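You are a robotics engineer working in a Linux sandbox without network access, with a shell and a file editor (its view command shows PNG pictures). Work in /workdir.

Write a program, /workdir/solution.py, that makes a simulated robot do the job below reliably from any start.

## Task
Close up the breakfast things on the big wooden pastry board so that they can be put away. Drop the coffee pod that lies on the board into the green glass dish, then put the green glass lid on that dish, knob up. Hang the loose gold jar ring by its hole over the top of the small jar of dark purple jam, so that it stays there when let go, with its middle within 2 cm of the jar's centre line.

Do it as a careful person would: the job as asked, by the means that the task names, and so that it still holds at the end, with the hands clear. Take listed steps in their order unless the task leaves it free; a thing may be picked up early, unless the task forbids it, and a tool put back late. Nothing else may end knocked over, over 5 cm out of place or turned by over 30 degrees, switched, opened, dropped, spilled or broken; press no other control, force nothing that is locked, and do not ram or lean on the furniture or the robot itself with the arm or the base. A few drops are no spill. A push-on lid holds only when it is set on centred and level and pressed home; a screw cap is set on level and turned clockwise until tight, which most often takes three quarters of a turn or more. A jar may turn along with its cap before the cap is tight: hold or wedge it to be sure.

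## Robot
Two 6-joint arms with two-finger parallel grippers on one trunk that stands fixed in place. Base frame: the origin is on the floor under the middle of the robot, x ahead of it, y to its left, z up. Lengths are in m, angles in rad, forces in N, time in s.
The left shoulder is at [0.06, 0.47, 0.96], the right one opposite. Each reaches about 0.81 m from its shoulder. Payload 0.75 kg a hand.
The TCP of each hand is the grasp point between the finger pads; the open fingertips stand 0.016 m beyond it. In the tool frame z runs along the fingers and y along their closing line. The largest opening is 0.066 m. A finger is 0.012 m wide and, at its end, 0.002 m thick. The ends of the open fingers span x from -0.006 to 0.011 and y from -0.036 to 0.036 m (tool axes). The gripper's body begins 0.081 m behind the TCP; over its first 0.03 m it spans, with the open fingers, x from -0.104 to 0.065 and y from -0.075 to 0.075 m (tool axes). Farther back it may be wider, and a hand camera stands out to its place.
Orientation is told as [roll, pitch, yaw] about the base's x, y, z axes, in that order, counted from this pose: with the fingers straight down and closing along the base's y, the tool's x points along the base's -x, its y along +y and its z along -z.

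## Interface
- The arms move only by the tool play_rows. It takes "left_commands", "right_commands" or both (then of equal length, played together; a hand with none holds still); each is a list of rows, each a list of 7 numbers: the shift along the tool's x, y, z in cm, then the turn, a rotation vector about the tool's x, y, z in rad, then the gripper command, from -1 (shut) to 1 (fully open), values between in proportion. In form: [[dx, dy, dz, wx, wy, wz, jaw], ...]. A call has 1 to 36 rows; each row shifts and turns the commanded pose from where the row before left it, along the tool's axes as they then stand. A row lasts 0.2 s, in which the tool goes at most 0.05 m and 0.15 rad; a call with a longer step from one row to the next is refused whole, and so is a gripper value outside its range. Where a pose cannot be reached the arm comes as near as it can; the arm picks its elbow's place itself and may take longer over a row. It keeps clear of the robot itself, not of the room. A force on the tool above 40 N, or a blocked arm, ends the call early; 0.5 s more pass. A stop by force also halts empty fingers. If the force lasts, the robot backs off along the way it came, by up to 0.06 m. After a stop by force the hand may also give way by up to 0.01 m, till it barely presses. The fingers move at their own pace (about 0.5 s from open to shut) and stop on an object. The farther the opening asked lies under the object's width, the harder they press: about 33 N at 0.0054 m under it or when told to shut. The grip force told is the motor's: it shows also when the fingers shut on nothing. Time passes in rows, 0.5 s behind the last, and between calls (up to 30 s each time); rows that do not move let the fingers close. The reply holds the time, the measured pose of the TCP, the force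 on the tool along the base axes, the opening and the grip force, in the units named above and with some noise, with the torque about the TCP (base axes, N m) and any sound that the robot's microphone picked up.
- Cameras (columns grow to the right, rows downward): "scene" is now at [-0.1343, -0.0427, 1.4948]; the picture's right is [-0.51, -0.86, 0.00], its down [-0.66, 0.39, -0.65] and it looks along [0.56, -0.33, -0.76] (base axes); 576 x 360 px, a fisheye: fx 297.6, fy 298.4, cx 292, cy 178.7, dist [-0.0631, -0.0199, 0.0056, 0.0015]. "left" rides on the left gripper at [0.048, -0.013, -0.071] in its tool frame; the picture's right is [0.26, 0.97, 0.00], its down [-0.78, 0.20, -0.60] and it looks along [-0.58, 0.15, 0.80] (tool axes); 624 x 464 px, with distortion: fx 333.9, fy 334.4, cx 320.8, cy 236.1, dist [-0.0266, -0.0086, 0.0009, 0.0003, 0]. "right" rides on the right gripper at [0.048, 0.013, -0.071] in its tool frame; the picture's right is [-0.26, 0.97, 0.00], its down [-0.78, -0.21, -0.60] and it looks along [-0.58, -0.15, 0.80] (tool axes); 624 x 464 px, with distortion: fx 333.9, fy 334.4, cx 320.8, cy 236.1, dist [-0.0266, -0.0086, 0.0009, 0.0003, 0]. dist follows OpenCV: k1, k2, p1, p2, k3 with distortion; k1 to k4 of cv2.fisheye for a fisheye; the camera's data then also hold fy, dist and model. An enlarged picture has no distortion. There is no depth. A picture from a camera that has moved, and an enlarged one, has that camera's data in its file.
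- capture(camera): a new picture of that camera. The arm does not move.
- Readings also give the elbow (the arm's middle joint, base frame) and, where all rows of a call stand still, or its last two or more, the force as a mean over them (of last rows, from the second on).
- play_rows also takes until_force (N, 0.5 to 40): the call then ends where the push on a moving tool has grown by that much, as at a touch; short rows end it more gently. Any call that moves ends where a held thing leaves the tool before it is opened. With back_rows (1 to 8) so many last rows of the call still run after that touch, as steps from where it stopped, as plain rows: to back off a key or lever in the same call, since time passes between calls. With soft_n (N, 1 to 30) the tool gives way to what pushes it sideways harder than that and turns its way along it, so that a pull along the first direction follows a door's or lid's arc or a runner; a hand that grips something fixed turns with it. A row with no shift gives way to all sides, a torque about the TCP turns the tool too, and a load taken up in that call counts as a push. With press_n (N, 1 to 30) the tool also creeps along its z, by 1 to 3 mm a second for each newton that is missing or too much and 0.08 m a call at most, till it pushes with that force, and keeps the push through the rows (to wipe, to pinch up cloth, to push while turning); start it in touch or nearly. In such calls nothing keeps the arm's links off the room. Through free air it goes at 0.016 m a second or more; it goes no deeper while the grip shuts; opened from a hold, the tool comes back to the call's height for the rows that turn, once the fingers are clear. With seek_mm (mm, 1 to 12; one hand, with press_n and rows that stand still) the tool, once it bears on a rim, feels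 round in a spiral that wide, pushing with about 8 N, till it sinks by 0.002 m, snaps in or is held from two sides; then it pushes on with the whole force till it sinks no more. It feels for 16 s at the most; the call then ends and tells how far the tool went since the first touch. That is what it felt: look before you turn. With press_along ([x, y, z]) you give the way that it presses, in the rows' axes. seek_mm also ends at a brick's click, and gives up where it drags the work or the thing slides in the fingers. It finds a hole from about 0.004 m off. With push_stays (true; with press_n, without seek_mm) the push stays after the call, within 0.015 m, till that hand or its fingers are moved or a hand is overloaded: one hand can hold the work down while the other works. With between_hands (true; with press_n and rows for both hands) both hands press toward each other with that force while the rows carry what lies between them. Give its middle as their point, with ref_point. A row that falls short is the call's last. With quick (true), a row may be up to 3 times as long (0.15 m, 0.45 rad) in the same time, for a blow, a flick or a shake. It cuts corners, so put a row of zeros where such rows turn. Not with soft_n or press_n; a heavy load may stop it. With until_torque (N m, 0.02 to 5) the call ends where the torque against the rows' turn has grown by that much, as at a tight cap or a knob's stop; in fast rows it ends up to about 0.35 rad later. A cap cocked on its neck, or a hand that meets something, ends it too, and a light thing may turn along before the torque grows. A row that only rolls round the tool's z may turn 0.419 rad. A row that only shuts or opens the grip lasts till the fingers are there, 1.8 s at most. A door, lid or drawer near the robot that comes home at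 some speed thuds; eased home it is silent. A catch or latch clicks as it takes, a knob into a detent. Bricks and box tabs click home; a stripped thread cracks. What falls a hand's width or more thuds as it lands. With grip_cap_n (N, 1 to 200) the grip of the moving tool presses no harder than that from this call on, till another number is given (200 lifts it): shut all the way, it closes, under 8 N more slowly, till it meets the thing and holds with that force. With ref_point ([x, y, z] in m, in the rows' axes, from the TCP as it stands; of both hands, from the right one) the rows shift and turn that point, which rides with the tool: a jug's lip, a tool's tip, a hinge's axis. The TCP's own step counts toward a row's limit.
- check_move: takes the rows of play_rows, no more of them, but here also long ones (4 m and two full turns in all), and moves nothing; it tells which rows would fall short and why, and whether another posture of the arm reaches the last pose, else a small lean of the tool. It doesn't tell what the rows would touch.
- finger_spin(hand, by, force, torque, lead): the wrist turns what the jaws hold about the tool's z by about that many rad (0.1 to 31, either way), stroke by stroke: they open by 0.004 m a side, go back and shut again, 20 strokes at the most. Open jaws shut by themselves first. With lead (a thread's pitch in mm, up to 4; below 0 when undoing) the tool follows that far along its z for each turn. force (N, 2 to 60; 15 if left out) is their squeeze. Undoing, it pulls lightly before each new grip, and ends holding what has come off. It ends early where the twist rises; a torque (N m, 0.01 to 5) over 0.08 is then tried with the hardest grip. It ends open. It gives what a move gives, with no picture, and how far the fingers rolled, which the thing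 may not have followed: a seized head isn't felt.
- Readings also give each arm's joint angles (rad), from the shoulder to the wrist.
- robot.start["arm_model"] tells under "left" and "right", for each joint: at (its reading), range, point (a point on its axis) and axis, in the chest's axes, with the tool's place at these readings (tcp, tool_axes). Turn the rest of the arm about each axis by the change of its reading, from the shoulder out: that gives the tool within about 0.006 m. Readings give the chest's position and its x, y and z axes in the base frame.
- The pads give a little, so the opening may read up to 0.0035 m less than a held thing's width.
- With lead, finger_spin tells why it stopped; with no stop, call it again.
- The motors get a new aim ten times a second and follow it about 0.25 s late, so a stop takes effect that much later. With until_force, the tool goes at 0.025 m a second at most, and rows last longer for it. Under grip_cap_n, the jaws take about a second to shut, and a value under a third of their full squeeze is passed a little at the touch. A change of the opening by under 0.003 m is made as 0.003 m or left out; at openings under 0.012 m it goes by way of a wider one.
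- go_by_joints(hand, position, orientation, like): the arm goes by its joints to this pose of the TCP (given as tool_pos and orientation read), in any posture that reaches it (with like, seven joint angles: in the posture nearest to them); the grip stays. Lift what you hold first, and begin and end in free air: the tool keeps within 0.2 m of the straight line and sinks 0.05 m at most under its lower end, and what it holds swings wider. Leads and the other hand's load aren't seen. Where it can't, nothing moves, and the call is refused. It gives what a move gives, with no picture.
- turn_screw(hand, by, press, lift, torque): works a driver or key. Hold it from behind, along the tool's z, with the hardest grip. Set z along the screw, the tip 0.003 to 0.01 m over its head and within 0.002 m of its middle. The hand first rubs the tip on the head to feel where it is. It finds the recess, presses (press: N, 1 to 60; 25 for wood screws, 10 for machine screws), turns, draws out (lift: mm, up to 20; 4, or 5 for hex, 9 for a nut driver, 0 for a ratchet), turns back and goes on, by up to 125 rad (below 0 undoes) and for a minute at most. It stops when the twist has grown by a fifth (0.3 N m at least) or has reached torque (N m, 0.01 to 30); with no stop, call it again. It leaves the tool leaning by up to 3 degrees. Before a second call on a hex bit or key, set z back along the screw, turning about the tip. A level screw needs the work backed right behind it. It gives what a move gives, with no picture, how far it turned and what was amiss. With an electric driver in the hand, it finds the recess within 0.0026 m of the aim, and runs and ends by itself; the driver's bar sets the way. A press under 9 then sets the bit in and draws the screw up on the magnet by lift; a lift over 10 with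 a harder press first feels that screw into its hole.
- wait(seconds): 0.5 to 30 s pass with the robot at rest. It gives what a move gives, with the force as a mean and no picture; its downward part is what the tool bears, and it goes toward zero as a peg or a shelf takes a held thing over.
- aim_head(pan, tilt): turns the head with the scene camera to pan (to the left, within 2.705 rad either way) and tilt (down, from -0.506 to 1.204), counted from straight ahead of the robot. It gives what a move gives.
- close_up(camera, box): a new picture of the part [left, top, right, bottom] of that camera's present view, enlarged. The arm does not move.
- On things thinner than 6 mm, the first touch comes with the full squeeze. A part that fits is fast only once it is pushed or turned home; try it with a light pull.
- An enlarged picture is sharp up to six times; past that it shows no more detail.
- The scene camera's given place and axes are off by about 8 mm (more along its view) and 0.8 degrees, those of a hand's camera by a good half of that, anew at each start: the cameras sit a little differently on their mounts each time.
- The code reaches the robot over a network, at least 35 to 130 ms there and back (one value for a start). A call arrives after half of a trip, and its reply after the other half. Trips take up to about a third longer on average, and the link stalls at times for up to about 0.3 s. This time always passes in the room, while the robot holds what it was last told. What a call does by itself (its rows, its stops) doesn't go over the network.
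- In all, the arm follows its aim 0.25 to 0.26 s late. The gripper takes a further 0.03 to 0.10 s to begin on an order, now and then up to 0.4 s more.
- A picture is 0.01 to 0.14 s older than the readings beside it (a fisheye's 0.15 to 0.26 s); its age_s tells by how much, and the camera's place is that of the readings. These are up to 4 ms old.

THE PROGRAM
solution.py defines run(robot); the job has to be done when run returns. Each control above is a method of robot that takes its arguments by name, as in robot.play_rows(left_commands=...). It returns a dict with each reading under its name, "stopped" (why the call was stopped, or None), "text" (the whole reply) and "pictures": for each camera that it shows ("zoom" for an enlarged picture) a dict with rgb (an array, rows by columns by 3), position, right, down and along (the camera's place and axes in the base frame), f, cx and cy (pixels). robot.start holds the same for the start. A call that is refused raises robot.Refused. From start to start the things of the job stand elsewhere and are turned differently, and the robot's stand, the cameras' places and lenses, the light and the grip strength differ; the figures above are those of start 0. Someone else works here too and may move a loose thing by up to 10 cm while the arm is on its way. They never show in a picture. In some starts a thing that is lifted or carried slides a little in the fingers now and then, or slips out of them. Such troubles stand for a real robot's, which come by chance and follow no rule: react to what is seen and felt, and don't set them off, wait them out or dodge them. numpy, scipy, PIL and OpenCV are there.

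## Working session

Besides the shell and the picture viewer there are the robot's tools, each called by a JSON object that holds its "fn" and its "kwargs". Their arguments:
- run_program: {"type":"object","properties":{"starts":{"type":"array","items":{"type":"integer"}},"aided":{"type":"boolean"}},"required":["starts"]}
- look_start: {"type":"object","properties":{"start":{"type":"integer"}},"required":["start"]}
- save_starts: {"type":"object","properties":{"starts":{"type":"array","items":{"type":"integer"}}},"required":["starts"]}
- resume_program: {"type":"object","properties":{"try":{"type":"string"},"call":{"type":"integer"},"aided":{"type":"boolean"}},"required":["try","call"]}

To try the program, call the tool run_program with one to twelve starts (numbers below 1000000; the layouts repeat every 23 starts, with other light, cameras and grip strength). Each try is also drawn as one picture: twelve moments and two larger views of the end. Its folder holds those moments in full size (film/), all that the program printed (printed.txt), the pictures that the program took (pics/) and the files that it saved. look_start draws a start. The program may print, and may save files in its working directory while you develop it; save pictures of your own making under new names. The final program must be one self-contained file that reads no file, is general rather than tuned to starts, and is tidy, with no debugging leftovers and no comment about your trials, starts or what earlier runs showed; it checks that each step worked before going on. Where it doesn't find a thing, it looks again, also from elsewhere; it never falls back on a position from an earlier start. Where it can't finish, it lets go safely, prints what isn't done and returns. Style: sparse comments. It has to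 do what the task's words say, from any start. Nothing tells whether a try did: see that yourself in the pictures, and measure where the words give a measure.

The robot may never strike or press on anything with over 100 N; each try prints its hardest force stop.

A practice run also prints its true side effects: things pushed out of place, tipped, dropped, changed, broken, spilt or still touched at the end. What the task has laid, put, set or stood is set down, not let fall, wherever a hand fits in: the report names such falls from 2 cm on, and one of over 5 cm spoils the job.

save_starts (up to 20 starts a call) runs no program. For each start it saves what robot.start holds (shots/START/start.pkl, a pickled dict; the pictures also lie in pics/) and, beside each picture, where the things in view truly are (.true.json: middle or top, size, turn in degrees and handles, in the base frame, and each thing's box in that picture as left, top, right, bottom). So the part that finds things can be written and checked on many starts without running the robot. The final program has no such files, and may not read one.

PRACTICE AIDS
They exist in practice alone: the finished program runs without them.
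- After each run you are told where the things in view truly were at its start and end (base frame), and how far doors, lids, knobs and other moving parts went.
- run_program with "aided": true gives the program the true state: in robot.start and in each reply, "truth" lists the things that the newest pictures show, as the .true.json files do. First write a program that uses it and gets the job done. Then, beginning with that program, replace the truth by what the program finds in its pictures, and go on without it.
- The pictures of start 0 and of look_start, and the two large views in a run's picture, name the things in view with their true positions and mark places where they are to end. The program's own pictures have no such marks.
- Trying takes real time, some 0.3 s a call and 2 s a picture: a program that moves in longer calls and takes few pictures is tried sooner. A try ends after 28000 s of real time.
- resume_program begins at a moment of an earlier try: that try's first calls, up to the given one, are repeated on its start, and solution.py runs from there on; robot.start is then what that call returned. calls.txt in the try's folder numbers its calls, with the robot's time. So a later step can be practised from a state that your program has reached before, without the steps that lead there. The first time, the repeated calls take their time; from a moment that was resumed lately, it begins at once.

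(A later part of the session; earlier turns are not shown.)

```bash
cd /workdir && cat src/10_head.py src/30_arm.py src/40_hand.py
```

```text
from collections import namedtuple

import cv2
import numpy as np
from scipy.spatial.transform import Rotation

UP = np.array([0.0, 0.0, 1.0])


def unit(v):
    return v / np.linalg.norm(v, axis=-1, keepdims=True)


def turn(vector):
    return Rotation.from_rotvec(vector).as_matrix()


def rotvec(matrix):
    return Rotation.from_matrix(matrix).as_rotvec()


def across(axis):
    """Two unit vectors square to an axis."""
    first = unit(np.cross(axis, np.eye(3)[np.argmin(np.abs(axis))]))
    return np.array([first, np.cross(axis, first)])


def lattice(half_x, half_y, step):
    nx, ny = round(half_x / step), round(half_y / step)
    return step * np.array([(i, j) for i in range(-nx, nx + 1) for j in range(-ny, ny + 1)], float)


JOINTS = [0, 1, 3, 4, 5, 6]
TOOL_DOWN = np.diag([-1.0, 1.0, -1.0])
OPEN = 0.066

Pose = namedtuple('Pose', 'pos rot')


class Setback(Exception):
    """A step did not go as planned and has to be begun again."""


def facing(tilt, heading):
    """Tool axes with the fingers tilted forward from straight down, closing along a level line."""
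    return Rotation.from_euler('xyz', [0, -tilt, heading]).as_matrix() @ TOOL_DOWN


def difference(start, end):
    return np.append(end.pos - start.pos, rotvec(end.rot @ start.rot.T))


def between(start, end, stride, swing=0.1):
    """Poses along the straight way from start (left out) to end."""
    gap = difference(start, end)
    count = int(max(np.linalg.norm(gap[:3]) / stride, np.linalg.norm(gap[3:]) / swing)) + 1
    return [Pose(start.pos + t * gap[:3], turn(t * gap[3:]) @ start.rot) for t in np.arange(1, count + 1) / count]


class Arm:
    """One arm. Its joints stick, so each is commanded ahead of its goal by a lead that is learnt while moving."""

    def __init__(self, robot, side):
        self.robot, self.side = robot, side
        self.model = {k: np.array(v) for k, v in robot.start['arm_model'][side].items()}
        self.chest = np.array(robot.start['chest position'])
        self.shoulder = self.chest + self.model['point'][1]
        self.learnt = np.zeros((2, 6))
        self.model_error = np.zeros(6)
        self.lean = np.eye(3)
        self.opening = OPEN
        self.read(robot.start)
        self.aim = self.reading

    @property
    def pose(self):
        """The reading, turned by the lean that the hand's camera has shown it to have."""
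        return Pose(self.reading.pos, self.lean @ self.reading.rot)

    def read(self, reply):
        rot = Rotation.from_euler('xyz', reply[self.side + '_orientation']).as_matrix() @ TOOL_DOWN
        self.reading = Pose(np.array(reply[self.side + '_tool_pos']), rot)
        self.joints = np.array(reply[self.side + '_joint angles'])[JOINTS]
        self.model_error = self.model_error + difference(self.forward(self.joints)[0], self.reading)
        self.width = reply[self.side + '_gripper_width']
        if reply['stopped']:
            self.aim = self.reading
            raise Setback(f'the {self.side} arm was stopped: {reply["stopped"]}')

    def forward(self, joints):
        rot, pos, axes, pivots = np.eye(3), self.chest, [], []
        for j, angle in zip(JOINTS, joints):
            axis, point = self.model['axis'][j], self.model['point'][j]
            axes.append(rot @ axis)
            pivots.append(rot @ point + pos)
            rot = rot @ turn(axis * (angle - self.model['at'][j]))
            pos = pivots[-1] - rot @ point
        shift, spin = self.model_error.reshape(2, 3)
        pose = Pose(rot @ self.model['tcp'] + pos + shift, turn(spin) @ rot @ self.model['tool_axes'].T)
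        return pose, np.hstack([np.cross(axes, pose.pos - pivots), axes]).T

    def inverse(self, pose, joints, fine=False):
        """The joints for a pose. A fine move leaves the shoulder, which sticks most, and lets the tool's pitch give."""
        weights, free = np.array([[30, 30, 30, 1, 1, 1], [1, 0, 1, 1, 1, 1]]) if fine else np.ones((2, 6))
        for _ in range(30):
            reached, jacobian = self.forward(joints)
            jacobian, gap = jacobian * np.outer(weights, free), difference(reached, pose) * weights
            step = np.linalg.solve(jacobian.T @ jacobian + 1e-5 * np.eye(6), jacobian.T @ gap)
            joints = joints + step / max(1, np.abs(step).max() / 0.3)
            if np.abs(step).max() < 1e-4:
                break
        return joints

    def wrist(self, pose):
        return pose.pos - 0.2 * pose.rot[:, 2] - self.shoulder

    def leads(self, pose):
        """Lead of each joint when it turns up (first row) and down."""
        shoulder = -0.04 - 0.122 * (np.hypot(*self.wrist(pose)[:2]) - 0.45)
        return self.learnt + [[0.004, 0, 0.003, 0.003, 0.008, 0.005],
                              [-0.003, min(shoulder, -0.01), -0.022, -0.007, -0.008, -0.005]]

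    def play(self, poses, **options):
        rows, jaw = [], float(np.clip(2 * self.opening / OPEN - 1, -1, 1))
        for goal in poses:
            for pose in between(self.aim, goal, 0.045, 0.14):
                shift, spin = difference(self.aim, pose).reshape(2, 3) @ self.aim.rot
                rows.append([*(100 * shift).tolist(), *spin.tolist(), jaw])
                self.aim = pose
        for first in range(0, len(rows), 36):
            self.read(self.robot.play_rows(**{self.side + '_commands': rows[first:first + 36]}, **options))

    def present_lead(self):
        return self.inverse(self.aim, self.joints) - self.joints

    def trace(self, poses, stride, learn, fine):
        joints = anchor = self.joints
        lead, way, aims = self.present_lead(), np.zeros(6), []
        if fine:
            lead[1] = max(lead[1], [0.7, 0.3] @ self.leads(self.pose)[:, 1])
        for start, end in zip([self.pose] + poses, poses):
            for pose in between(start, end, stride):
                joints = self.inverse(Pose(pose.pos, self.lean.T @ pose.rot), joints, fine)
                moving = np.abs(joints - anchor) > [0.0006, 0.0006, 0.001, 0.0015, 0.0015, 0.003]
                way, anchor = np.where(moving, np.sign(joints - anchor), way), np.where(moving, joints, anchor)
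                lead = np.select([way > 0, way < 0], self.leads(pose), lead)
                aims.append(self.forward(joints + lead)[0])
        self.play(aims + aims[-1:])
        if learn:
            surplus = self.present_lead() - self.leads(self.pose)
            self.learnt = np.clip(self.learnt + 0.7 * surplus * [way > 0, way < 0], -0.04, 0.04)

    def glide(self, poses, stride=0.02, learn=True, fine=False):
        """Goes straight from pose to pose. Friction alone can stop an outstretched arm, so that is tried again."""
        for tries_left in (2, 1, 0):
            try:
                return self.trace(poses, stride, learn, fine)
            except Setback as stop:
                if not (tries_left and 'force' in str(stop) and np.linalg.norm(self.wrist(self.pose)) > 0.53):
                    raise
                poses = poses[np.argmin([np.linalg.norm(pose.pos - self.pose.pos) for pose in poses]):]

    def settle(self, pose, tolerance=0.0012):
        for _ in range(5):
            self.glide([pose], 0.01)
            gap = difference(self.pose, pose)
            if np.linalg.norm(gap[:3]) < tolerance and np.linalg.norm(gap[3:]) < 0.03:
                break
        if np.linalg.norm(gap[:3]) > 0.012:
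            raise Setback(f'the {self.side} arm does not get to its goal')

    def relax(self):
        """Takes the push off every joint, so that the hand stays put when it lets go."""
        least, most = [[0.3, 0.7], [0.7, 0.3]] @ self.leads(self.pose)
        self.play([self.forward(self.joints + np.clip(self.present_lead(), least, most))[0]])

    def swing(self, pose):
        """Goes by the joints through free air; this also makes the commanded pose known again."""
        orientation = Rotation.from_matrix(pose.rot @ TOOL_DOWN).as_euler('xyz')
        self.aim = pose
        self.read(self.robot.go_by_joints(hand=self.side, position=pose.pos.tolist(), orientation=orientation.tolist()))

    def grip(self, opening, **options):
        self.opening = opening
        self.play([self.aim], **options)


# Cross-sections (z, x from, x to, thickness) of a finger and boxes (x, y, z ranges) of the gripper, in mm.
FINGER = [(16, -2, 8, 1.4), (-14, -7.4, 14.6, 13.3), (-50, -30, 30, 25), (-80, -30, 30, 25)]
BODY = [(-22, 30, -75, 75, -105, -80), (-35, 35, -35, 35, -200, -105), (-125, -30, -22, 22, -140, -90)]
CAMERA = {'left': (40, 66, -28, -2, -100, -69), 'right': (40, 66, 2, 28, -100, -69)}
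MOUNTS = np.array([(x, y, z) for x, y in lattice(0.012, 0.012, 0.0012) for z in np.arange(-7, 8) * 0.0018])
BLEND = np.array([[1, 0], [2 / 3, 1 / 3], [1 / 3, 2 / 3], [0, 1]])
FILLING = np.kron(np.kron(BLEND, BLEND), BLEND)


def placed(points, pose):
    return points @ pose.rot.T + pose.pos


def backed(pose, distance):
    return Pose(pose.pos - distance * pose.rot[:, 2], pose.rot)


def raised(pose, height):
    return Pose(pose.pos + height * UP, pose.rot)


def moved(pose, shift):
    return Pose(pose.pos + shift, pose.rot)


def in_tool(thing, pose):
    return thing._replace(foot=(thing.foot - pose.pos) @ pose.rot, axis=thing.axis @ pose.rot)


def finger_blocks(opening):
    corners = [np.array([(x, 500 * opening + y, z) for z, *xs, thick in ends for x in xs for y in (0, thick)]) / 1000
               for ends in zip(FINGER, FINGER[1:])]
    return [block * [1, side, 1] for block in corners for side in (-1, 1)]


class Hand(Arm):
    """An arm with its gripper and camera. bias is its frame's shift from that of the scene camera."""

    def __init__(self, robot, side):
        super().__init__(robot, side)
        self.home = Pose(np.array([0.3, self.shoulder[1], 1.16]), facing(0, 0))
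        self.bias, self.doubt = np.zeros(3), np.eye(3) * 0.012 ** 2
        self.mount, self.mount_scores = np.zeros(3), []
        self.held = self.wide = None

    def blocks(self, opening):
        boxes = [np.array([(x, y, z) for x in b[:2] for y in b[2:4] for z in b[4:]]) / 1000
                 for b in BODY + [CAMERA[self.side]]]
        return finger_blocks(opening) + boxes

    def cloud(self, opening):
        return np.vstack([FILLING @ block for block in self.blocks(opening)])

    def scene_covers(self):
        return [placed(block, self.pose) - self.bias for block in self.blocks(self.width)]

    def laden_covers(self):
        return self.scene_covers() + solids(shifted(self.load(), -self.bias))

    def finger_covers(self):
        return [placed(block, self.pose) for block in finger_blocks(self.width)[:4]]

    def tie(self, bias, sight, depth_error):
        """Takes in a measure of the bias that is sharp across a line of sight and less so along it."""
        noise = np.eye(3) * 0.001 ** 2 + np.outer(unit(sight), unit(sight)) * depth_error ** 2
        gain = self.doubt @ np.linalg.inv(self.doubt + noise)
        self.bias = self.bias + gain @ (bias - self.bias)
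        self.doubt = self.doubt - gain @ self.doubt + np.eye(3) * 0.001 ** 2

    def holds(self):
        return bool(self.held) and GRIPS[self.held.kind].widths[0] <= self.width <= GRIPS[self.held.kind].widths[1]

    def load(self):
        return self.held._replace(foot=placed(self.held.foot, self.pose), axis=self.pose.rot @ self.held.axis)

    def overhang(self):
        """How far the load reaches down past the fingertips."""
        return np.min((finger_blocks(self.width)[0] - self.held.foot) @ self.held.axis)

    def weigh_mounts(self, view):
        """Scores the camera's possible offsets on its mount by how well the fingertips' outline fits."""
        rows = []
        for block in finger_blocks(self.width)[:2]:
            sight = Sight(view.eye, placed(block.mean(0), self.reading))
            rows.append(sight.edges(sight.border(placed(block, self.reading)), 80, np.zeros(3)))
        rows = np.vstack(rows)
        tips = Edges(*np.split(rows[(rows[:, :3] - self.reading.pos) @ self.reading.rot[:, 2] > -0.012], 3, axis=1))
        contrasts = view.contrasts(tips, MOUNTS @ self.reading.rot.T, 0.0008)
        self.mount_scores.append(np.tanh(np.linalg.norm(contrasts * [4, 4, 2.5], axis=-1)).mean(1))
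        weights = np.exp(80 * np.mean(self.mount_scores, axis=0) - 0.5 * np.sum((MOUNTS / 0.004) ** 2, axis=1))
        weights *= np.linalg.norm(MOUNTS - MOUNTS[np.argmax(weights)], axis=1) < 0.004
        self.mount = weights @ MOUNTS / weights.sum()

    def look(self):
        self.wide = View(self.robot.capture(camera=self.side)['pictures'][self.side])
        if self.held is None and self.width > 0.05:
            self.weigh_mounts(self.wide)
        return self.corrected(self.wide)

    def corrected(self, view):
        view.eye = self.pose.pos + self.lean @ (view.eye - self.pose.pos) - self.pose.rot @ self.mount
        view.axes = view.axes @ self.lean.T
        return view

    def zoom(self, spot, radius):
        """An enlarged view of a spot in the last look, in the scene camera's frame."""
        box = self.wide.box(spot + self.bias, radius)
        view = self.corrected(View(self.robot.close_up(camera=self.side, box=box)['pictures']['zoom']))
        view.eye = view.eye - self.bias
        return view

    def straighten(self, upright):
        """Corrects the lean by a thing that is known to stand upright, and gives that thing's corrected place."""
        fix = turn(np.cross(upright.axis, UP))
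        self.lean = fix @ self.lean
        centre = self.pose.pos + fix @ (middle(upright) - self.pose.pos)
        return upright._replace(foot=centre - UP * HEIGHT[upright.kind] / 2, axis=UP)

    def level(self, seen):
        """Corrects the lean by the load as other cameras see it, and gives the tool axes that hold the load level."""
        self.lean = turn(np.cross(self.load().axis, seen.axis)) @ self.lean
        self.bias = middle(self.load()) - middle(seen)
        return turn(np.cross(seen.axis, UP)) @ self.pose.rot
```

```bash
cd /workdir && cat src/50_board.py src/55_plan.py
```

```text
WORKSPACE = np.array([0.52, 0.0, 0.93])
RESTING = (0.02, 0.02, 0.0002, 0.005)
SHOULDER = 0.062
HEAD_AIMS = [(0.0, 0.75), (0.3, 0.6), (-0.3, 0.9)]
SURE = {'dish': 0.55, 'lid': 0.38, 'pod': 0.48, 'ring': 0.56, 'jar': 0.52, 'ramekin': 0.38}

# What the gripper keeps clear of: tubes (inner radius, outer radius, top) in mm.
TUBES = {
    'dish': [(62, 74, 66), (50, 74, 30), (-99, 74, 10)],
    'lid': [(-99, 71, 16), (-99, 66, 32), (-99, 53, 45), (-99, 33, 53), (-99, 14, 98)],
    'pod': [(-99, 25, 46)],
    'jar': [(-99, 35, 72), (-99, 31, 92)],
    'ring': [(29, 36, 16)],
    'ramekin': [(-99, 43, 46)],
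}


def apart(a, b):
    return np.linalg.norm((middle(a) - middle(b))[:2])


def freedom(thing):
    """How far the fit of a thing at rest may go from the guess."""
    return RESTING if abs(thing.axis[2]) > 0.999 else (0.02, 0.02, 0.001, 0.1)


def convincing(view, thing, covers=()):
    """Whether a fit is good enough; a jar also has to be dark below its band, which a ring is not."""
    if thing.kind == 'jar':
        edges = outline(thing, view.eye, covers)
        jam = Edges(*(e[edges.points[:, 2] < thing.foot[2] + 0.06] for e in edges))
        if len(jam.points) > 12 and np.tanh(view.contrasts(jam, np.zeros((1, 3)), 0.007) @ DARK).mean() < 0.35:
            return False
    return thing.score > SURE[thing.kind]


class Board:
    """What the scene camera knows of the things, in its own frame."""

    def __init__(self, robot):
        self.robot = robot
        self.things, self.missed = {}, []
        self.level = WORKSPACE[2]
        self.wide = None

    def aim(self, pan, tilt):
        self.robot.aim_head(pan=pan, tilt=tilt)
        self.robot.wait(seconds=0.5)
        self.wide = View(self.robot.capture(camera='scene')['pictures']['scene'])

    def zoom(self, spot, radius):
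        return View(self.robot.close_up(camera='scene', box=self.wide.box(spot, radius))['pictures']['zoom'])

    def candidates(self, view, guess, give):
        """Likely places of a thing, best first, leaving out those where another thing is known to be."""
        others = [t for t in self.things.values() if t.kind != guess.kind]
        found = [view.refine(c, give, self.hiding(c, view.eye)) for c in view.search_level(guess, (0.24, 0.4), count=5)]
        free = [f for f in found if all(apart(f, t) > 0.55 * (RADIUS[f.kind] + RADIUS[t.kind]) for t in others)]
        return sorted(free, key=lambda f: -f.score)

    def survey(self):
        """Finds the things on the board, and its height from their sizes in the pictures."""
        views = {}
        overview = self.zoom(WORKSPACE, 0.4)
        for kind in SHAPES:
            if kind in self.things:
                continue
            for guess in self.candidates(overview, Thing(kind, WORKSPACE), (0.02, 0.02, 0.01, 0.005))[:3]:
                views[kind] = self.zoom(middle(guess), 0.1)
                thing = views[kind].track(guess, 0.01, (0.03, 0.03, 0.03, 0.005))
                if convincing(views[kind], thing):
                    self.things[kind] = thing
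                    break
        heights = [t.foot[2] for t in self.things.values() if t.kind != 'dish']
        self.level = np.median(heights or [self.level])
        for kind in views.keys() & self.things.keys():
            ray = self.things[kind].foot - views[kind].eye
            foot = views[kind].eye + ray * (self.level - views[kind].eye[2]) / ray[2]
            self.things[kind] = views[kind].refine(Thing(kind, foot), RESTING)

    def hiding(self, thing, eye, but=None):
        """The solids of the things that may stand between an eye and a thing."""
        def distance(t):
            return np.linalg.norm((middle(t) - eye)[:2])

        return [cloud for other in self.things.values() for cloud in solids(other)
                if other.kind not in (thing.kind, but) and distance(other) < distance(thing) + 0.03]

    def examine(self, guess, camera):
        """The convincing fits of a thing at rest near a guess."""
        view = camera.zoom(middle(guess), 0.1)
        covers = [cover + 0.1 * (cover - cover.mean(0)) for cover in self.hiding(guess, view.eye)]
        ways = (False, True) if guess.kind == 'ring' else (False,)
        fits = [view.refine(guess._replace(flipped=way), freedom(guess), covers) for way in ways]
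        return [fit for fit in fits if convincing(view, fit, covers)]

    def search(self, view, kind):
        """Likely places of a thing anywhere on the board, in any way that it can lie."""
        lying = [unit(np.append(a, 0.16)) for a in CIRCLE[::4]]
        centre = np.append(WORKSPACE[:2], self.level + HEIGHT[kind] / 2)
        guesses = [centred(kind, centre, axis) for axis in [UP] + ([-UP] + lying if kind == 'pod' else [])]
        return sorted((f for g in guesses for f in self.candidates(view, g, freedom(g))), key=lambda f: -f.score)

    def find(self, kind, camera):
        """Looks for a thing where it was, then all over the board."""
        fits = self.examine(self.things[kind], camera) if kind in self.things else []
        if not fits:
            guesses = self.search(camera.zoom(WORKSPACE, 0.4), kind)[:4]
            fits = [fit for guess in guesses for fit in self.examine(guess, camera)]
        if fits:
            self.things[kind] = max(fits, key=lambda fit: fit.score - 0.05 * fit.flipped)
        return bool(fits)

    def expect(self, kind, covers):
        """Makes sure that a thing has not been moved, unless this view of it has twice given a false alarm."""
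        thing = self.things[kind]
        covers = covers + self.hiding(thing, self.wide.eye)
        false_alarms = sum(t.kind == kind and apart(t, thing) < 0.003 for t in self.missed)
        if false_alarms < 2 and len(outline(thing, self.wide.eye, covers).points) > 32:
            seen = self.zoom(middle(thing), 0.1).refine(thing, freedom(thing), covers)
            # The dish stands out well, but its near edge has a pale band that can pass for the board.
            least, slack = (SURE[kind], 0.01) if kind == 'dish' else (0.33, 0.005)
            if seen.score < least or apart(seen, thing) > slack:
                self.missed.append(thing)
                raise Setback(f'the {kind} has been moved')

    def follow(self, kind, covers):
        """Notes where a thing has been nudged to."""
        thing = self.things[kind]
        view = self.zoom(middle(thing), 0.1)
        covers = covers + self.hiding(thing, view.eye, 'ring')
        seen = view.refine(view.search_level(thing, (0, 0), covers, 1)[0], RESTING, covers)
        if seen.score > 0.8 * SURE[kind]:
            self.things[kind] = seen._replace(axis=thing.axis)
        return self.things[kind]

    def lookalikes(self, thing, bias=0):
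        """The solids against which a thing's outline does not show."""
        return [solid(self.things['jar'], 'band') + bias] if thing.kind == 'ring' else []

    def pod_share(self, dish):
        """The share of the dish's opening that is both redder and paler than its green glass."""
        disc = np.pad(np.linspace(0.05, 1, 15)[:, None, None] ** 0.5 * 0.06 * CIRCLE, ((0, 0), (0, 0), (0, 1)))
        colours = self.zoom(middle(dish), 0.1).sample(dish.foot + HEIGHT['dish'] * UP + disc, 0.003)
        excess = (colours - np.median(colours, axis=(0, 1))) @ np.transpose([[-1, 0, 1], [-1, 1, 0]])
        return np.mean(excess.min(-1) > 0.5)

    def lid_over(self, dish):
        """The lid as it lies on the dish, or None."""
        guess = Thing('lid', dish.foot + HEIGHT['dish'] * UP)
        view, covers = self.zoom(middle(guess), 0.1), solids(dish)
        lid = view.refine(view.search_level(guess, (0, 0), covers, 1)[0], (*RESTING[:3], 0.01), covers)
        return lid if lid.score > SURE['lid'] else None

    def ring_over(self, jar):
        """The ring on the jar, or None. It lies on the jar's shoulder, or hangs aslant from the jar's top."""
        view, covers = self.zoom(top(jar), 0.1), [solid(jar, 'band')]
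        leans = [np.append(lean, 0) for lean in lattice(0.7, 0.7, 0.175) if np.linalg.norm(lean) < 0.8]
        hanging = [centred('ring', top(jar) + 0.006 * UP + 0.013 * (lean - np.linalg.norm(lean) * UP),
                           turn(np.cross(UP, lean)) @ UP) for lean in leans]
        shifts = lattice(0.004, 0.004, 0.002) @ across(unit(top(jar) - view.eye))
        fits = [view.refine(view.best_shifts(guesses, shifts, 0.002, covers, 1)[0], (0.002, 0.002, 0.002, 0.05),
                            covers, (3, 2, 2)) for guesses in (hanging, [Thing('ring', jar.foot + SHOULDER * UP)])]
        ring = max(fits, key=lambda fit: fit.score)
        return ring if ring.score > 0.45 else None

    def gaps(self, points, without=()):
        """The least distance of the points from the board and from each thing."""
        gaps = {'board': points[:, 2].min() - self.level}
        for kind, thing in self.things.items():
            if kind not in without:
                inner, outer, height = np.array(TUBES[kind]).T[..., None] / 1000
                radial = np.hypot(*(points[:, :2] - middle(thing)[:2]).T)
                beside = np.maximum(radial - outer, inner - radial)
                above = points[:, 2] - middle(thing)[2] + HEIGHT[kind] / 2 - height
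                corner = (beside > 0) & (above > 0)
                gaps[kind] = np.where(corner, np.hypot(beside, above), np.maximum(beside, above)).min()
        return gaps


REACH = 0.575
TILTS = np.radians(np.arange(25, 80, 3))
SWERVES = np.arange(-8, 9) * 0.12

# A point of the fingers, its height above a thing's foot and shift aside, the openings, and what a good hold is.
Grip = namedtuple('Grip', 'point height aside opening release force widths')
GRIPS = {
    'pod': Grip((0, 0, 0), 0.034, 0.0, OPEN, 0.058, 12, (0.034, 0.056)),
    'lid': Grip((0, 0, 0), 0.074, 0.0, OPEN, 0.05, 200, (0.014, 0.030)),
    'ring': Grip((0.008, 0, 0.016), 0.007, 0.032, 0.028, 0.028, 200, (0.0008, 0.010)),
}


def cheapest(options, extra, purpose):
    """The option with the least sum of its own cost and the extra cost, which is dear to work out."""
    best, choice = np.inf, None
    for cost, option in sorted(options, key=lambda o: o[0]):
        if cost >= best:
            break
        total = cost + extra(option)
        if total < best:
            best, choice = total, option
    if choice is None:
        raise Setback(f'there is no room to {purpose}')
    return choice


def crowding(gap, least, ample):
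    return np.inf if gap < least else 6 * max(0, (ample - gap) / (ample - least)) ** 2


def hidden_share(thing, eye, covers):
    return 1 - len(outline(thing, eye, covers).points) / len(outline(thing, eye).points)


def bearing(start, spot):
    return np.arctan2(spot[1] - start[1], spot[0] - start[0])


def stances(hand, spot):
    """Tool axes from which a hand can work at a spot, each with its tilt and a cost for turning aside."""
    straight = bearing(hand.shoulder, spot)
    return [(tilt, 1.5 * swerve ** 2, facing(tilt, straight + swerve)) for tilt in TILTS for swerve in SWERVES]


def strain(hand, pose):
    """Cost of a pose near the end of the arm's reach or with a nearly straight wrist."""
    wrist = hand.wrist(moved(pose, hand.bias))
    distance = np.linalg.norm(wrist)
    if not 0.25 < distance < 0.6:
        return np.inf
    forearm = turn(unit(np.cross(UP, wrist)) * np.arccos(distance / 0.606)) @ wrist / distance
    bend = np.arccos(forearm @ pose.rot[:, 2])
    stretch = max(0, (distance - 0.545) / 0.025) ** 2 + max(0, (distance - REACH) / 0.003) ** 2
    return stretch + 30 * max(0, 0.45 - bend) ** 2


def within_reach(hand, pose):
    wrist = hand.wrist(pose)
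    excess = np.hypot(*wrist[:2]) - np.sqrt(max(REACH ** 2 - wrist[2] ** 2, 0))
    return Pose(pose.pos - max(excess, 0) * unit(wrist * [1, 1, 0]), pose.rot)


def ahead(rot):
    return unit(rot[:, 2] * [1, 1, 0])


def grasp_pose(thing, rot, side):
    grip = GRIPS[thing.kind]
    rise = (grip.height - rot[2] @ grip.point - HEIGHT[thing.kind] / 2) * thing.axis * thing.axis[2]
    return Pose(middle(thing) + rise + side * grip.aside * rot[:, 1], rot)


def bringing(held, centre, rot):
    """The pose that puts the middle of a held thing at a spot."""
    return Pose(centre - rot @ middle(held), rot)


def arrivals(board, hand, load, side, hover):
    """For each tilt of the fingers, the least cost of holding a load at its goal and just above it."""
    costs, cloud = dict.fromkeys(TILTS, np.inf), hand.cloud(GRIPS[load.kind].release)
    for tilt, cost, rot in stances(hand, load.foot):
        pose = grasp_pose(load, rot, side)
        cost += strain(hand, raised(pose, hover))
        if cost < costs[tilt] and min(board.gaps(placed(cloud, pose), [load.kind]).values()) > 0.002:
            costs[tilt] = cost
    return costs


def choose_grasp(board, hands, thing, goal, hover, stiffness):
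    """The hand, tool axes and side for taking a thing to a goal; stiffness is the cost of tilting it on the way."""
    grip, options = GRIPS[thing.kind], []
    for hand in hands:
        for side in (1, -1) if grip.aside else (1,):
            onward = arrivals(board, hand, centred(thing.kind, goal, UP), side, hover)
            for tilt, cost, rot in stances(hand, thing.foot):
                cost += strain(hand, raised(grasp_pose(thing, rot, side), 0.015)) + 8 * (tilt - 0.6) ** 2
                cost += min(c + stiffness * (t - tilt) ** 2 for t, c in onward.items())
                cost += 30 * (thing.axis @ rot[:, 1] * (thing.axis @ np.cross(UP, rot[:, 1]))) ** 2
                options.append((cost + (side * hand.shoulder[1] < 0 < grip.aside), (hand, rot, side)))

    def closeness(option):
        hand, rot, side = option
        pose, cloud = grasp_pose(thing, rot, side), hand.cloud(grip.opening)
        gaps = board.gaps(np.vstack([placed(cloud, backed(pose, d)) for d in (0, 0.02, 0.045, 0.075)]))
        own = min(gaps.pop('board'), gaps.pop(thing.kind))
        return crowding(own, 0.0, 0.004) + crowding(min(gaps.values(), default=1), 0.002, 0.018)

    return cheapest(options, closeness, f'take the {thing.kind}')


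def choose_delivery(board, hand, held, spots, stiffness, hover, without=()):
    """The spot, out of (cost, spot) pairs, and the tool axes for letting a held thing go."""
    options = []
    for _, cost, rot in stances(hand, spots[0][1]):
        cost += stiffness * np.sum((rot @ held.axis - UP) ** 2)
        options += [(cost + price + strain(hand, raised(bringing(held, spot, rot), 0.01)), (spot, rot))
                    for price, spot in spots]
    cloud = hand.cloud(GRIPS[held.kind].release)

    def closeness(option):
        pose = bringing(held, *option)
        cost = crowding(min(board.gaps(placed(cloud, pose), without).values()), 0.004, 0.012)
        if cost < np.inf:
            load = centred(held.kind, option[0] + hover * UP, pose.rot @ held.axis)
            covers = [placed(block, raised(pose, hover)) for block in hand.blocks(GRIPS[held.kind].widths[0])]
            cost += 10 * hidden_share(load, board.wide.eye, covers) ** 2
        return cost

    spot, rot = cheapest(options, closeness, f'let go of the {held.kind}')
    if stiffness > 50:
        lean, side = np.cross(rot @ held.axis, UP), np.cross(UP, ahead(rot))
        rot = turn(lean @ ahead(rot) * ahead(rot) + np.clip(lean @ side, -0.027, 0.027) * side) @ rot
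    return spot, rot


def choose_post(board, hand, thing):
    """A pose from which a hand's camera sees a thing past the others, square to the scene camera's view."""
    options, spot, cloud = [], top(thing), hand.cloud(OPEN)
    for x, y in lattice(0.21, 0.06, 0.03) + [spot[0] - 0.06, spot[1] + 0.34 * np.sign(hand.shoulder[1])]:
        for z in (1.11, 1.14, 1.17):
            pose = Pose(np.array([x, y, z]), facing(0.8, bearing((x, y), spot)))
            slant = unit(spot - pose.pos) @ unit(spot - board.wide.eye)
            options.append((strain(hand, pose) + 4 * slant ** 2, pose))

    def hindrance(pose):
        eye = placed(hand.blocks(OPEN)[-1].mean(0), pose)
        covers = [cover + margin for cover in board.hiding(thing, eye) for margin in ([0.01, 0, 0], [-0.01, 0, 0])]
        gap = min(board.gaps(placed(cloud, pose)).values())
        return 10 * hidden_share(Thing('ring', spot - 0.01 * UP), eye, covers) + crowding(gap, 0.02, 0.04)

    return cheapest(options, hindrance, f'watch the {thing.kind}')
```

```bash
cd /workdir && cat src/20_vision.py; echo ------; cat dev/t_exp.py; echo -----; cat dev/dbg.py; echo ----; cat dev/t_full.py; echo ---; cat dev/t_only.py
```

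```text
# Contrast of a part against its surround, as weights on (green - red, blue - green, brightness).
GOLD, GREEN, WHITE = np.array([-1.5, -3, 0]), np.array([1.5, -0.3, -1.3]), np.array([3, 3, 0])
RED, DARK, SILVER, STEEL = np.array([[-3, 0.3, 0], [0, 0, -1.5], [0, 3, 0], [1, 2.5, -0.6]])

Part = namedtuple('Part', 'profile contrast samples behind through side', defaults=((), (), 0))

# Profiles are (radius, height above the foot) in mm. Parts with a side show only from above (1) or below (-1).
SHAPES = {
    'dish': {
        'bowl': Part([(41.8, 0), (58.6, 13.9), (68.4, 29.7), (74.3, 45.9), (72.3, 65.7)], GREEN, 80)},
    'lid': {
        'dome': Part([(70.5, 0), (67.1, 15.5), (54.4, 31.9), (34.6, 45.3), (12, 52)], GREEN, 64, ['knob', 'stem']),
        'stem': Part([(7, 50), (13.2, 71.7)], STEEL, 0),
        'knob': Part([(13.2, 71.7), (10.8, 82.2), (0.2, 98)], STEEL, 48)},
    'pod': {
        'flange': Part([(23, 39), (25.2, 43.5)], WHITE, 24, side=-1),
        'label': Part([(18.4, 44.3)], -RED, 24, side=1),
        'print': Part([(24.1, 43.7)], RED, 24, side=1),
        'body': Part([(17.2, 0), (18.4, 2), (21.8, 40)], WHITE, 48, behind=['flange'])},
    'ring': {
        'wall': Part([(35.6, 0), (35.6, 14), (29, 16)], GOLD, 56),
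        'top': Part([(28.9, 16)], -GOLD, 40, through=['bottom']),
        'bottom': Part([(33.8, 1.6)], -GOLD, 40, through=['top'])},
    'jar': {
        'band': Part([(30.5, 76.3), (30.6, 89.3), (29.6, 92)], GOLD, 56),
        'disc': Part([(24.8, 90.9)], SILVER, 32),
        'jam': Part([(29, 1.4), (31.1, 52.3)], DARK, 32, behind=['band'])},
    'ramekin': {
        'wall': Part([(36.6, 0), (42.5, 45.2)], RED, 48),
        'inside': Part([(40.1, 44.6)], -RED, 40)},
}
RADIUS = {'pod': 0.025, 'ring': 0.036, 'jar': 0.035, 'dish': 0.074, 'lid': 0.071, 'ramekin': 0.043}
HEIGHT = {'pod': 0.044, 'ring': 0.016, 'jar': 0.092, 'dish': 0.066, 'lid': 0.098, 'ramekin': 0.046}
CIRCLE = np.array([[np.cos(a), np.sin(a)] for a in np.arange(40) * np.pi / 20])

Edges = namedtuple('Edges', 'points normals contrast')
Thing = namedtuple('Thing', 'kind foot axis score flipped', defaults=(UP, 0.0, False))


def middle(thing):
    return thing.foot + thing.axis * HEIGHT[thing.kind] / 2


def top(thing):
    return thing.foot + thing.axis * HEIGHT[thing.kind]


def shifted(thing, shift):
    return thing._replace(foot=thing.foot + shift)


def centred(kind, centre, axis):
    return Thing(kind, centre - axis * HEIGHT[kind] / 2, axis)


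def solid(thing, name):
    profile = np.array(SHAPES[thing.kind][name].profile) / 1000
    base, axis = (top(thing), -thing.axis) if thing.flipped else (thing.foot, thing.axis)
    return (base + profile[:, :1, None] * (CIRCLE @ across(axis)) + profile[:, 1:, None] * axis).reshape(-1, 3)


def solids(thing):
    return [solid(thing, name) for name in SHAPES[thing.kind]]


class Sight:
    """Outlines of convex clouds of points, as seen from an eye that looks at a spot."""

    def __init__(self, eye, spot):
        self.eye, self.along = eye, unit(spot - eye)
        self.plane = across(self.along)

    def flat(self, points):
        return (points - self.eye) @ self.plane.T / np.maximum((points - self.eye) @ self.along, 0.005)[:, None]

    def border(self, cloud):
        order = cv2.convexHull(np.float32(1000 * self.flat(cloud)), returnPoints=False)[:, 0]
        return cloud[np.append(order, order[0])]

    def within(self, points, border):
        corners = self.flat(border)
        edge, offset = np.diff(corners, axis=0), self.flat(points)[:, None] - corners[:-1]
        return np.all(edge[:, 0] * offset[..., 1] >= edge[:, 1] * offset[..., 0], axis=1)

    def edges(self, border, count, contrast):
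        arc = np.append(0, np.cumsum(np.linalg.norm(np.diff(self.flat(border), axis=0), axis=1)))
        at = np.linspace(0, arc[-1], 2 * count + 1)[1::2]
        points = np.stack([np.interp(at, arc, border[:, i]) for i in range(3)], 1)
        normals = unit(np.cross(np.diff(border, axis=0)[np.searchsorted(arc, at) - 1], points - self.eye))
        return np.hstack([points, normals, np.tile(contrast, (count, 1))])


def outline(thing, eye, covers=()):
    """The edges that a thing shows to an eye; covers are convex clouds of points in front of it."""
    sight = Sight(eye, middle(thing))
    borders = {name: sight.border(solid(thing, name)) for name in SHAPES[thing.kind]}
    covers = [sight.border(cover) for cover in covers]
    elevation = unit(eye - top(thing)) @ thing.axis
    rows = []
    for name, part in SHAPES[thing.kind].items():
        turned_away = part.side and part.side * elevation < 0.15
        edges = sight.edges(borders[name], 0 if turned_away else part.samples, part.contrast)
        for other in [borders[n] for n in part.behind] + covers:
            edges = edges[~sight.within(edges[:, :3], other)]
        for other in part.through:
            edges = edges[sight.within(edges[:, :3], borders[other])]
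        rows.append(edges)
    return Edges(*np.split(np.vstack(rows), 3, axis=1))


def support(votes):
    """The mean vote of some edges, marked down where they are few."""
    return votes.sum(-1) / max(votes.shape[-1], 30)


class View:
    def __init__(self, picture):
        self.rgb = picture['rgb']
        self.eye = np.array(picture['position'], float)
        self.axes = Rotation.from_matrix([picture[k] for k in ('right', 'down', 'along')]).as_matrix()
        self.focal = np.array([picture['f'], picture.get('fy', picture['f'])])
        self.centre = np.array([picture['cx'], picture['cy']])
        self.dist = picture.get('dist')
        self.fisheye = picture.get('model') == 'fisheye'
        self.layers = {}

    def project(self, points):
        local = (points - self.eye) @ self.axes.T
        xy = local[..., :2] / np.maximum(local[..., 2:], 1e-3)
        r2 = xy[..., :1] ** 2 + xy[..., 1:] ** 2 + 1e-12
        if self.fisheye:
            angle = np.arctan(np.sqrt(r2))
            xy = xy * angle * np.polyval([*self.dist[::-1], 1], angle ** 2) / np.sqrt(r2)
        elif self.dist is not None:
            k1, k2, p1, p2, k3 = self.dist
            skew = np.array([p2, p1])
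            xy = xy * (np.polyval([k3, k2, k1, 1], np.minimum(r2, 3)) + 2 * (xy @ skew)[..., None]) + r2 * skew
        return xy * self.focal + self.centre

    def shows(self, points, margin=3):
        pixels = self.project(points)
        return np.all((pixels > margin) & (pixels < np.array(self.rgb.shape[1::-1]) - margin), axis=-1)

    def box(self, spot, radius):
        """The square part of the picture around a spot."""
        size = np.array(self.rgb.shape[1::-1])
        side = int(np.clip(2 * radius * self.focal[0] / np.linalg.norm(spot - self.eye), 96, size.min()))
        corner = np.clip(self.project(spot) - side / 2, 0, size - side).astype(int).tolist()
        return corner + [c + side for c in corner]

    def sample(self, points, blur):
        """Colour at a grid of 3D points, smoothed by about blur metres; NaN outside the picture."""
        distance = np.linalg.norm(points[len(points) // 2].mean(0) - self.eye)
        level = int(np.clip(np.round(2 * np.log2(blur * self.focal[0] / distance)), 0, 7))
        if level not in self.layers:
            r, g, b = cv2.split(np.log(cv2.GaussianBlur(np.float32(self.rgb), (0, 0), 0.7) + 10))
            self.layers[level] = cv2.GaussianBlur(cv2.merge([g - r, b - g, g]), (0, 0), 0.7 * 2 ** (level / 2))
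        pixels = np.float32(self.project(points))
        return cv2.remap(self.layers[level], pixels, None, cv2.INTER_LINEAR, borderValue=(np.nan,) * 3)

    def contrasts(self, edges, shifts, gap):
        """For each shift of the edges, the colour inside each of them less that outside."""
        inner, outer = (self.sample(edges.points + side * gap * edges.normals + shifts[:, None], 0.7 * gap)
                        for side in (-1, 1))
        return np.nan_to_num(inner - outer)

    def agreement(self, edges, shifts, gap):
        if not len(edges.points):
            return np.zeros(len(shifts))
        return support(np.tanh(np.einsum('sec,ec->se', self.contrasts(edges, shifts, gap), edges.contrast)))

    def offsets(self, edges, reach):
        """How far out along its normal each edge lies in the picture, and how clear it is."""
        steps = np.linspace(-1.25, 1.25, 31) * reach
        colours = self.sample(edges.points[:, None] + steps[:, None] * edges.normals[:, None], reach / 8)
        line = np.einsum('esc,ec->es', colours, edges.contrast)
        drop = np.maximum(np.nan_to_num(line[:, :-6] - line[:, 6:]), 0)
        steps = steps[3:-3]
        best = np.argmax(drop * np.exp(-(steps / reach) ** 2), axis=1)
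        peak = drop ** 3 * (np.abs(np.arange(len(steps)) - best[:, None]) <= 4) + 1e-9
        return peak @ steps / peak.sum(1), np.tanh(2 * drop[np.arange(len(best)), best])

    def adjust(self, edges, pivot, reach, give, so_far):
        """The small shift and turn that lay the edges on those in the picture, and the share that then fit."""
        offset, clear = self.offsets(edges, reach)
        jacobian = np.hstack([edges.normals, np.cross(edges.points - pivot, edges.normals)])
        prior = np.diag((0.001 / np.array([*give, give[3], give[3]])) ** 2)
        step = np.zeros(6)
        for scale in (1.0, 0.5, 0.3, 0.3):
            weighted = jacobian.T * clear / (1 + ((offset - jacobian @ step) / (scale * reach)) ** 2) ** 2
            step = np.linalg.solve(weighted @ jacobian + prior, weighted @ offset - prior @ so_far)
        return step, support(clear / (1 + ((offset - jacobian @ step) / (0.6 * reach)) ** 2))

    def refine(self, thing, give, covers=(), reaches=(6, 4, 3, 2, 2)):
        """Fits a thing's outline; give tells how far off (x, y, z, lean) the guess may be."""
        total = np.zeros(6)
        for reach in reaches:
            edges = outline(thing, self.eye, covers)
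            shown = self.shows(edges.points)
            if shown.sum() < 12:
                return thing._replace(score=0.0)
            pivot, reach = middle(thing), max(reach, 4 * (thing.kind == 'dish'))
            step, score = self.adjust(Edges(*(e[shown] for e in edges)), pivot, reach / 1000, give, total)
            total += step
            lean = turn(step[3:])
            foot = pivot + step[:3] + lean @ (thing.foot - pivot)
            thing = thing._replace(foot=foot, axis=lean @ thing.axis, score=score)
        return thing

    def best_shifts(self, guesses, shifts, gap, covers, count):
        """The best few distinct ones of all guesses under all shifts."""
        scores = np.array([self.agreement(outline(g, self.eye, covers), shifts, gap) for g in guesses])
        feet = np.array([g.foot for g in guesses])[:, None] + shifts
        rays = unit(feet - self.eye) * np.linalg.norm(feet.mean((0, 1)) - self.eye)
        best = []
        for _ in range(count):
            i = np.unravel_index(np.argmax(scores), scores.shape)
            best.append(guesses[i[0]]._replace(foot=feet[i], score=scores[i]))
            scores[np.linalg.norm(rays - rays[i], axis=-1) < 0.6 * RADIUS[guesses[0].kind]] = -1
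        return best

    def search_level(self, guess, spread, covers=(), count=3):
        """Likely places of a thing at the height of the guess, up to spread (x, y) away from it."""
        cells = [shifted(guess, [x, y, 0]) for x, y in lattice(*spread, 0.08)]
        gap = 0.004 if RADIUS[guess.kind] < 0.06 else 0.006
        shifts = np.pad(lattice(0.04, 0.04, gap), ((0, 0), (0, 1)))
        return self.best_shifts(cells, shifts, gap, covers, count)

    def track(self, guess, spread, give, covers=()):
        """Finds a thing that is within spread of the guess in any direction."""
        sight = unit(middle(guess) - self.eye)
        distance = np.linalg.norm(middle(guess) - self.eye)
        depths = np.unique(lattice(spread, 0, 0.08 * distance)[:, 0])
        guesses = [shifted(guess, d * sight) for d in depths]
        found = self.best_shifts(guesses, lattice(spread, spread, 0.003) @ across(sight), 0.003, covers, 2)
        fits = [self.refine(f, give, covers) for f in [guess] + found]
        return max(fits, key=lambda f: f.score - 0.1 * np.linalg.norm(f.foot - guess.foot) / spread)


------
import sys
def shoe(self,hand,spot,cameras,th,wig):
    def at(fore,height,left=0):
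        a=ahead(rot); return Pose(spot+hand.bias+height*UP+fore*a+left*np.cross(UP,a)-rot@hand.held.foot,rot)
    d=0.032*th
    for hover,spread in ((0.010,0.012),(0.003,0.005)):
        rot=hand.level(self.spot_load(hand,cameras,spread)); rot=turn(th*np.cross(ahead(rot),UP))@rot
        hand.settle(at(-0.006,hover+d),0.0025)
    depth=np.clip(hand.overhang(),0.005,0.008)
    def T():
        self.board.zoom(spot,0.1); A=np.array([ahead(rot),np.cross(UP,ahead(rot)),UP])
        print('%d,%d,%d|%d'%(*(A@((tr('ring')-tr('jar'))*1000-[2,0,54])).round(),TR['jar ring']['tilt']),end=' ',file=OUT)
    for i in range(3):
        hand.glide([at(-0.006,0.0)],0.0015,fine=True)
        if (hand.load().foot-hand.bias-spot)[2]<0.0015: break
    hand.glide([at(0.002,-0.001),at(0.003,-0.004)],0.001,learn=False,fine=True); print('n%d'%i,end=' ',file=OUT); T()
    s0=hand.joints[1]; was=hand.leads(hand.pose)[1,1]; mv=[]
    for _ in range(12):
        hand.play([hand.forward(hand.joints+hand.present_lead()-[0,0.005,0,0,0,0])[0]]); mv.append(round(1000*(s0-hand.joints[1])))
        if hand.joints[1]<s0-0.0025: break
    hand.learnt[1,1]+=hand.present_lead()[1]-hand.leads(hand.pose)[1,1]
    print('L%.0f>%.0f'%(was*1000,hand.leads(hand.pose)[1,1]*1000),''.join(map(str,mv)),end=' ',file=OUT)
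    r0=hand.pose.rot; fix=np.cross(hand.load().axis,UP); P=[]; depth=np.clip(hand.overhang()-0.001,0.004,0.006)
    for i,t in enumerate(np.linspace(0.1,1,10)):
        rot=turn(t*fix)@r0; P.append(at(0.003+t*0.001,-0.004+min(1,1.5*t)*(-depth+0.004)))
    hand.glide(P,0.0015,learn=False)
    hand.relax(); ring=self.spot_load(hand,cameras,0.005); T()
    return (ring.foot-spot)[2]+np.array([-1,1])*dip(ring.axis)
VARS=[(0.12,0)]*4
def ring_exp(self):
    jar, ring = self.need('jar', 'ring')
    spot = top(jar) + HEIGHT['ring'] / 2 * UP
    hand = self.pick(ring, spot, 0.04, 150)
    free = next(other for other in self.hands if other is not hand)
    cameras = [self.board, free] if self.tried(self.take_post,free,jar) and self.tried(self.align,free,jar) else [self.board]
    self.bring(hand, 'jar', [(0, spot)], 300, 0.035, ['jar'])
    for v in VARS:
        j0=tr('jar'); y0=TR['preserve jar']['yaw']
        lowest, highest = shoe(self,hand, top(jar), cameras,*v)
        print('h%.0f j%d y%d'%(highest*1000,np.linalg.norm(tr('jar')-j0)*1000,TR['preserve jar']['yaw']-y0),file=OUT)
        hand.glide([raised(hand.pose, 0.012 - lowest)], 0.003, learn=False)
        self.check_hold(hand)
        jar = self.board.follow('jar', hand.laden_covers())
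def run(robot):
    global VERB,OUT
    OUT=sys.stdout; sys.stdout=open('log.txt','w'); VERB=False
    job=Job(Spy(robot)); job.prepare()
    for _ in range(2):
        try: ring_exp(job); break
        except Setback as e:
            print(str(e)[:60],file=OUT)
            for h in job.hands: job.retreat(h)
    sys.stdout=OUT
-----
np.set_printoptions(precision=1,suppress=True,linewidth=200)
NAMES={'pod':'coffee pod','ring':'jar ring','jar':'preserve jar','dish':'candy dish','lid':'candy dish lid'}
TR={}; REC=[]; NCALL=[0]
class Spy:
    def __init__(s,r): s._r=r; s.start=r.start; s.Refused=r.Refused
    def __getattr__(s,n):
        f=getattr(s._r,n)
        def g(**kw):
            NCALL[0]+=1; r=f(**kw)
            for t in r.get('truth') or []: TR[t['name']]=t
            for sd in('left','right'):
                if sd+'_commands' in kw and np.linalg.norm(r[sd+'_force'])>28: print('      F',NCALL[0],sd,r[sd+'_force'],r[sd+'_tool_pos'],r[sd+'_orientation'],r[sd+'_joint angles'])
            if r.get('stopped'): print('  !!',NCALL[0],n,r['stopped'][:90])
            return r
        return g
def tr(k):
    t=TR.get(NAMES.get(k)); return None if t is None else np.array(t['centre'])
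def desc(t): return f"{t.kind} mid={middle(t)*1000} ax={t.axis[:2]*57.3} sc={t.score:.2f}"+('' if tr(t.kind) is None else f" err={(middle(t)-tr(t.kind))*1000} ttilt={TR[NAMES[t.kind]]['tilt']}")
def ang(R): return np.array([np.arccos(-R[2,2]),np.arctan2(R[1,2],R[0,2])])*57.3
_track=View.track
def track(self,guess,spread,give,covers=()):
    t=_track(self,guess,spread,give,covers)
    REC.append(dict(rgb=self.rgb,pic={k:v for k,v in self.__dict__.items() if k not in('layers','rgb')},guess=tuple(guess),found=tuple(t),covers=list(covers),spread=spread,give=give,truth=TR.get(NAMES.get(t.kind))))
    if VERB: print('   ',len(REC)-1,'hand ' if self.dist is not None else 'scene',desc(t),'d',(middle(t)-middle(guess))*1000)
    return t
View.track=track; VERB=True
def dump():
    import pickle; pickle.dump(REC,open('rec.pkl','wb'))
----
import sys
_run=run
def wrap(cls,name,after):
    f=getattr(cls,name)
    def g(self,*a,**k):
        r=f(self,*a,**k); after(self,r,*a); return r
    setattr(cls,name,g)
def instrument(out):
    S={}
    def say(*a):
        for f in (out,sys.stdout): print(*a,file=f)
    lg=Job.let_go; pk=Job.pick; tri=Job.tried; ex=Board.expect
    def let_go(self,hand):
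        k=hand.held.kind; to={'pod':'dish','lid':'dish','ring':'jar'}[k]
        if TR:
            self.board.zoom(middle(hand.load())-hand.bias,0.1); S[k]=f"{k} {ang(hand.pose.rot).round()} {((tr(k)-tr(to))*1000).round()} {TR[NAMES[k]]['tilt']}"
        print('LETGO',NCALL[0],k,S.get(k),hand.width); lg(self,hand)
    def pick(self,thing,*a):
        print('PICK',thing.kind,NCALL[0]); hand=pk(self,thing,*a); print('  w',hand.side,ang(hand.pose.rot),hand.width,'held',middle(hand.held)*1000,'bias',hand.bias*1000,'lean',rotvec(hand.lean)*57.3); return hand
    def tried(self,action,*args):
        def a():
            try: return action(*args)
            except (Setback,self.robot.Refused) as e: print('SB',NCALL[0],str(e)[:110],file=out); raise
        return tri(self,a)
    Job.let_go=let_go; Job.pick=pick; Job.tried=tried
    def res(k,to,extra):
        if k!='ring': return
        s=f"{S.pop(k,k)} -> {((tr(k)-tr(to))*1000).round()} {TR[NAMES[k]]['tilt']}" if TR else k
        print(s,'|',extra)
    wrap(Board,'pod_share',lambda s,r,d: res('pod','dish',f'{r:.2f}'))
    def rel(r,d): return r and f"{((middle(r)-middle(d))*1000).round()} {np.arccos(r.axis[2])*57.3:.0f} {r.score:.2f}"
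    wrap(Board,'lid_over',lambda s,r,d: res('lid','dish',rel(r,d)))
    wrap(Board,'ring_over',lambda s,r,d: say('END',TR and f"{((tr('ring')-tr('jar'))*1000).round()} {TR['jar ring']['tilt']}",'|',rel(r,d)))
    def hk(s,r,h,*a):
        A=np.array([ahead(h.pose.rot),np.cross(UP,ahead(h.pose.rot)),UP])
        t=TR and '%d,%d,%d|%d'%(*(A@((tr('ring')-tr('jar'))*1000-[1,0,54])).round(),TR['jar ring']['tilt'])
        print(t,'e %.0f,%.0f,%.0f'%tuple(A@r*1000),'t%.0f b%.2f'%(ang(h.pose.rot)[0],h.joints[4]),end='; ',file=out)
    wrap(Job,'hook',hk)
    def ch(s,r,h):
        if h.held.kind=='ring': print('o%.1f'%(1000*h.overhang()),end=' ',file=out)
    wrap(Job,'check_hold',ch)
    def fd(s,r,k,cam):
        if k=='ring' and (not r or cam is not s or s.things[k].flipped or s.things[k].axis[2]<0.99):
            t=s.things.get(k); print('FIND',getattr(cam,'side','scene'),r and f"{((middle(t)-middle(s.things['jar']))*1000).round()} {np.arccos(t.axis[2])*57.3:.0f} {t.flipped} {t.score:.2f}",tr(k) is not None and f"{((tr(k)-tr('jar'))*1000).round()} {TR['jar ring']['tilt']}",file=out)
    wrap(Board,'find',fd)
    def sv(s,r):
        global VERB; VERB=True
        for t in s.things.values(): print(desc(t))
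    wrap(Board,'survey',sv)
    def expect(self,kind,covers):
        th=self.things[kind]; rf=View.refine; n=len(outline(th,self.wide.eye,covers).points)
        def refine(v,*a,**k):
            r=rf(v,*a,**k); print('   expect',n,desc(r),(middle(r)-middle(th))*1000); return r
        View.refine=refine
        try: ex(self,kind,covers)
        finally: View.refine=rf
    Board.expect=expect
    trc=Arm.trace
    def trace(s,p,stride,learn,fine):
        j=s.joints; trc(s,p,stride,learn,fine)
        if s.held and s.held.kind=='ring': print('     glide',NCALL[0],difference(p[-1],s.pose)[:3]*1000,'dj',(s.joints-j)[1:5]*1000,'lead',s.present_lead()[1:5]*1000,'L',s.leads(s.pose)[:,1:3].T.ravel()*1000,'el %.2f'%s.joints[2])
    Arm.trace=trace
    zm=Board.zoom
    def zoom(self,spot,radius):
        v=zm(self,spot,radius); ZOOMS.append(dict(call=NCALL[0],rgb=v.rgb,pic={k:x for k,x in v.__dict__.items() if k not in('layers','rgb')},things={k:tuple(t) for k,t in self.things.items()},level=self.level,truth=dict(TR))); return v
    Board.zoom=zoom
ZOOMS=[]
def run(robot):
    global VERB
    out=sys.stdout; sys.stdout=open('log.txt','w'); VERB=False
    instrument(out)
    try: _run(Spy(robot))
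    finally:
        dump(); sys.stdout.close(); sys.stdout=out; print(open('log.txt').read().splitlines()[-1])
---
def _run(robot):
    job = Job(robot); b=job.board; b.aim(*HEAD_AIMS[0])
    for hand in job.hands:
        hand.swing(hand.home); hand.grip(OPEN); hand.look()
    on=tr('lid')[2]>1.02
    keep={k:SHAPES.pop(k) for k in (('pod',) if on else ())}
    if on:
        b.things['dish']=centred('dish',tr('dish')-[0.006,0.002,0.005],UP); b.things['lid']=centred('lid',tr('lid')-[0.006,0.002,0.005],UP)
    b.survey(); SHAPES.update(keep)
    if on: job.placed|={'lid','dish'}
    print('Done' if job.see_through('ring', job.ring_onto_jar, job.ring_is_on) else 'Not done')
ATTEMPTS=2
```

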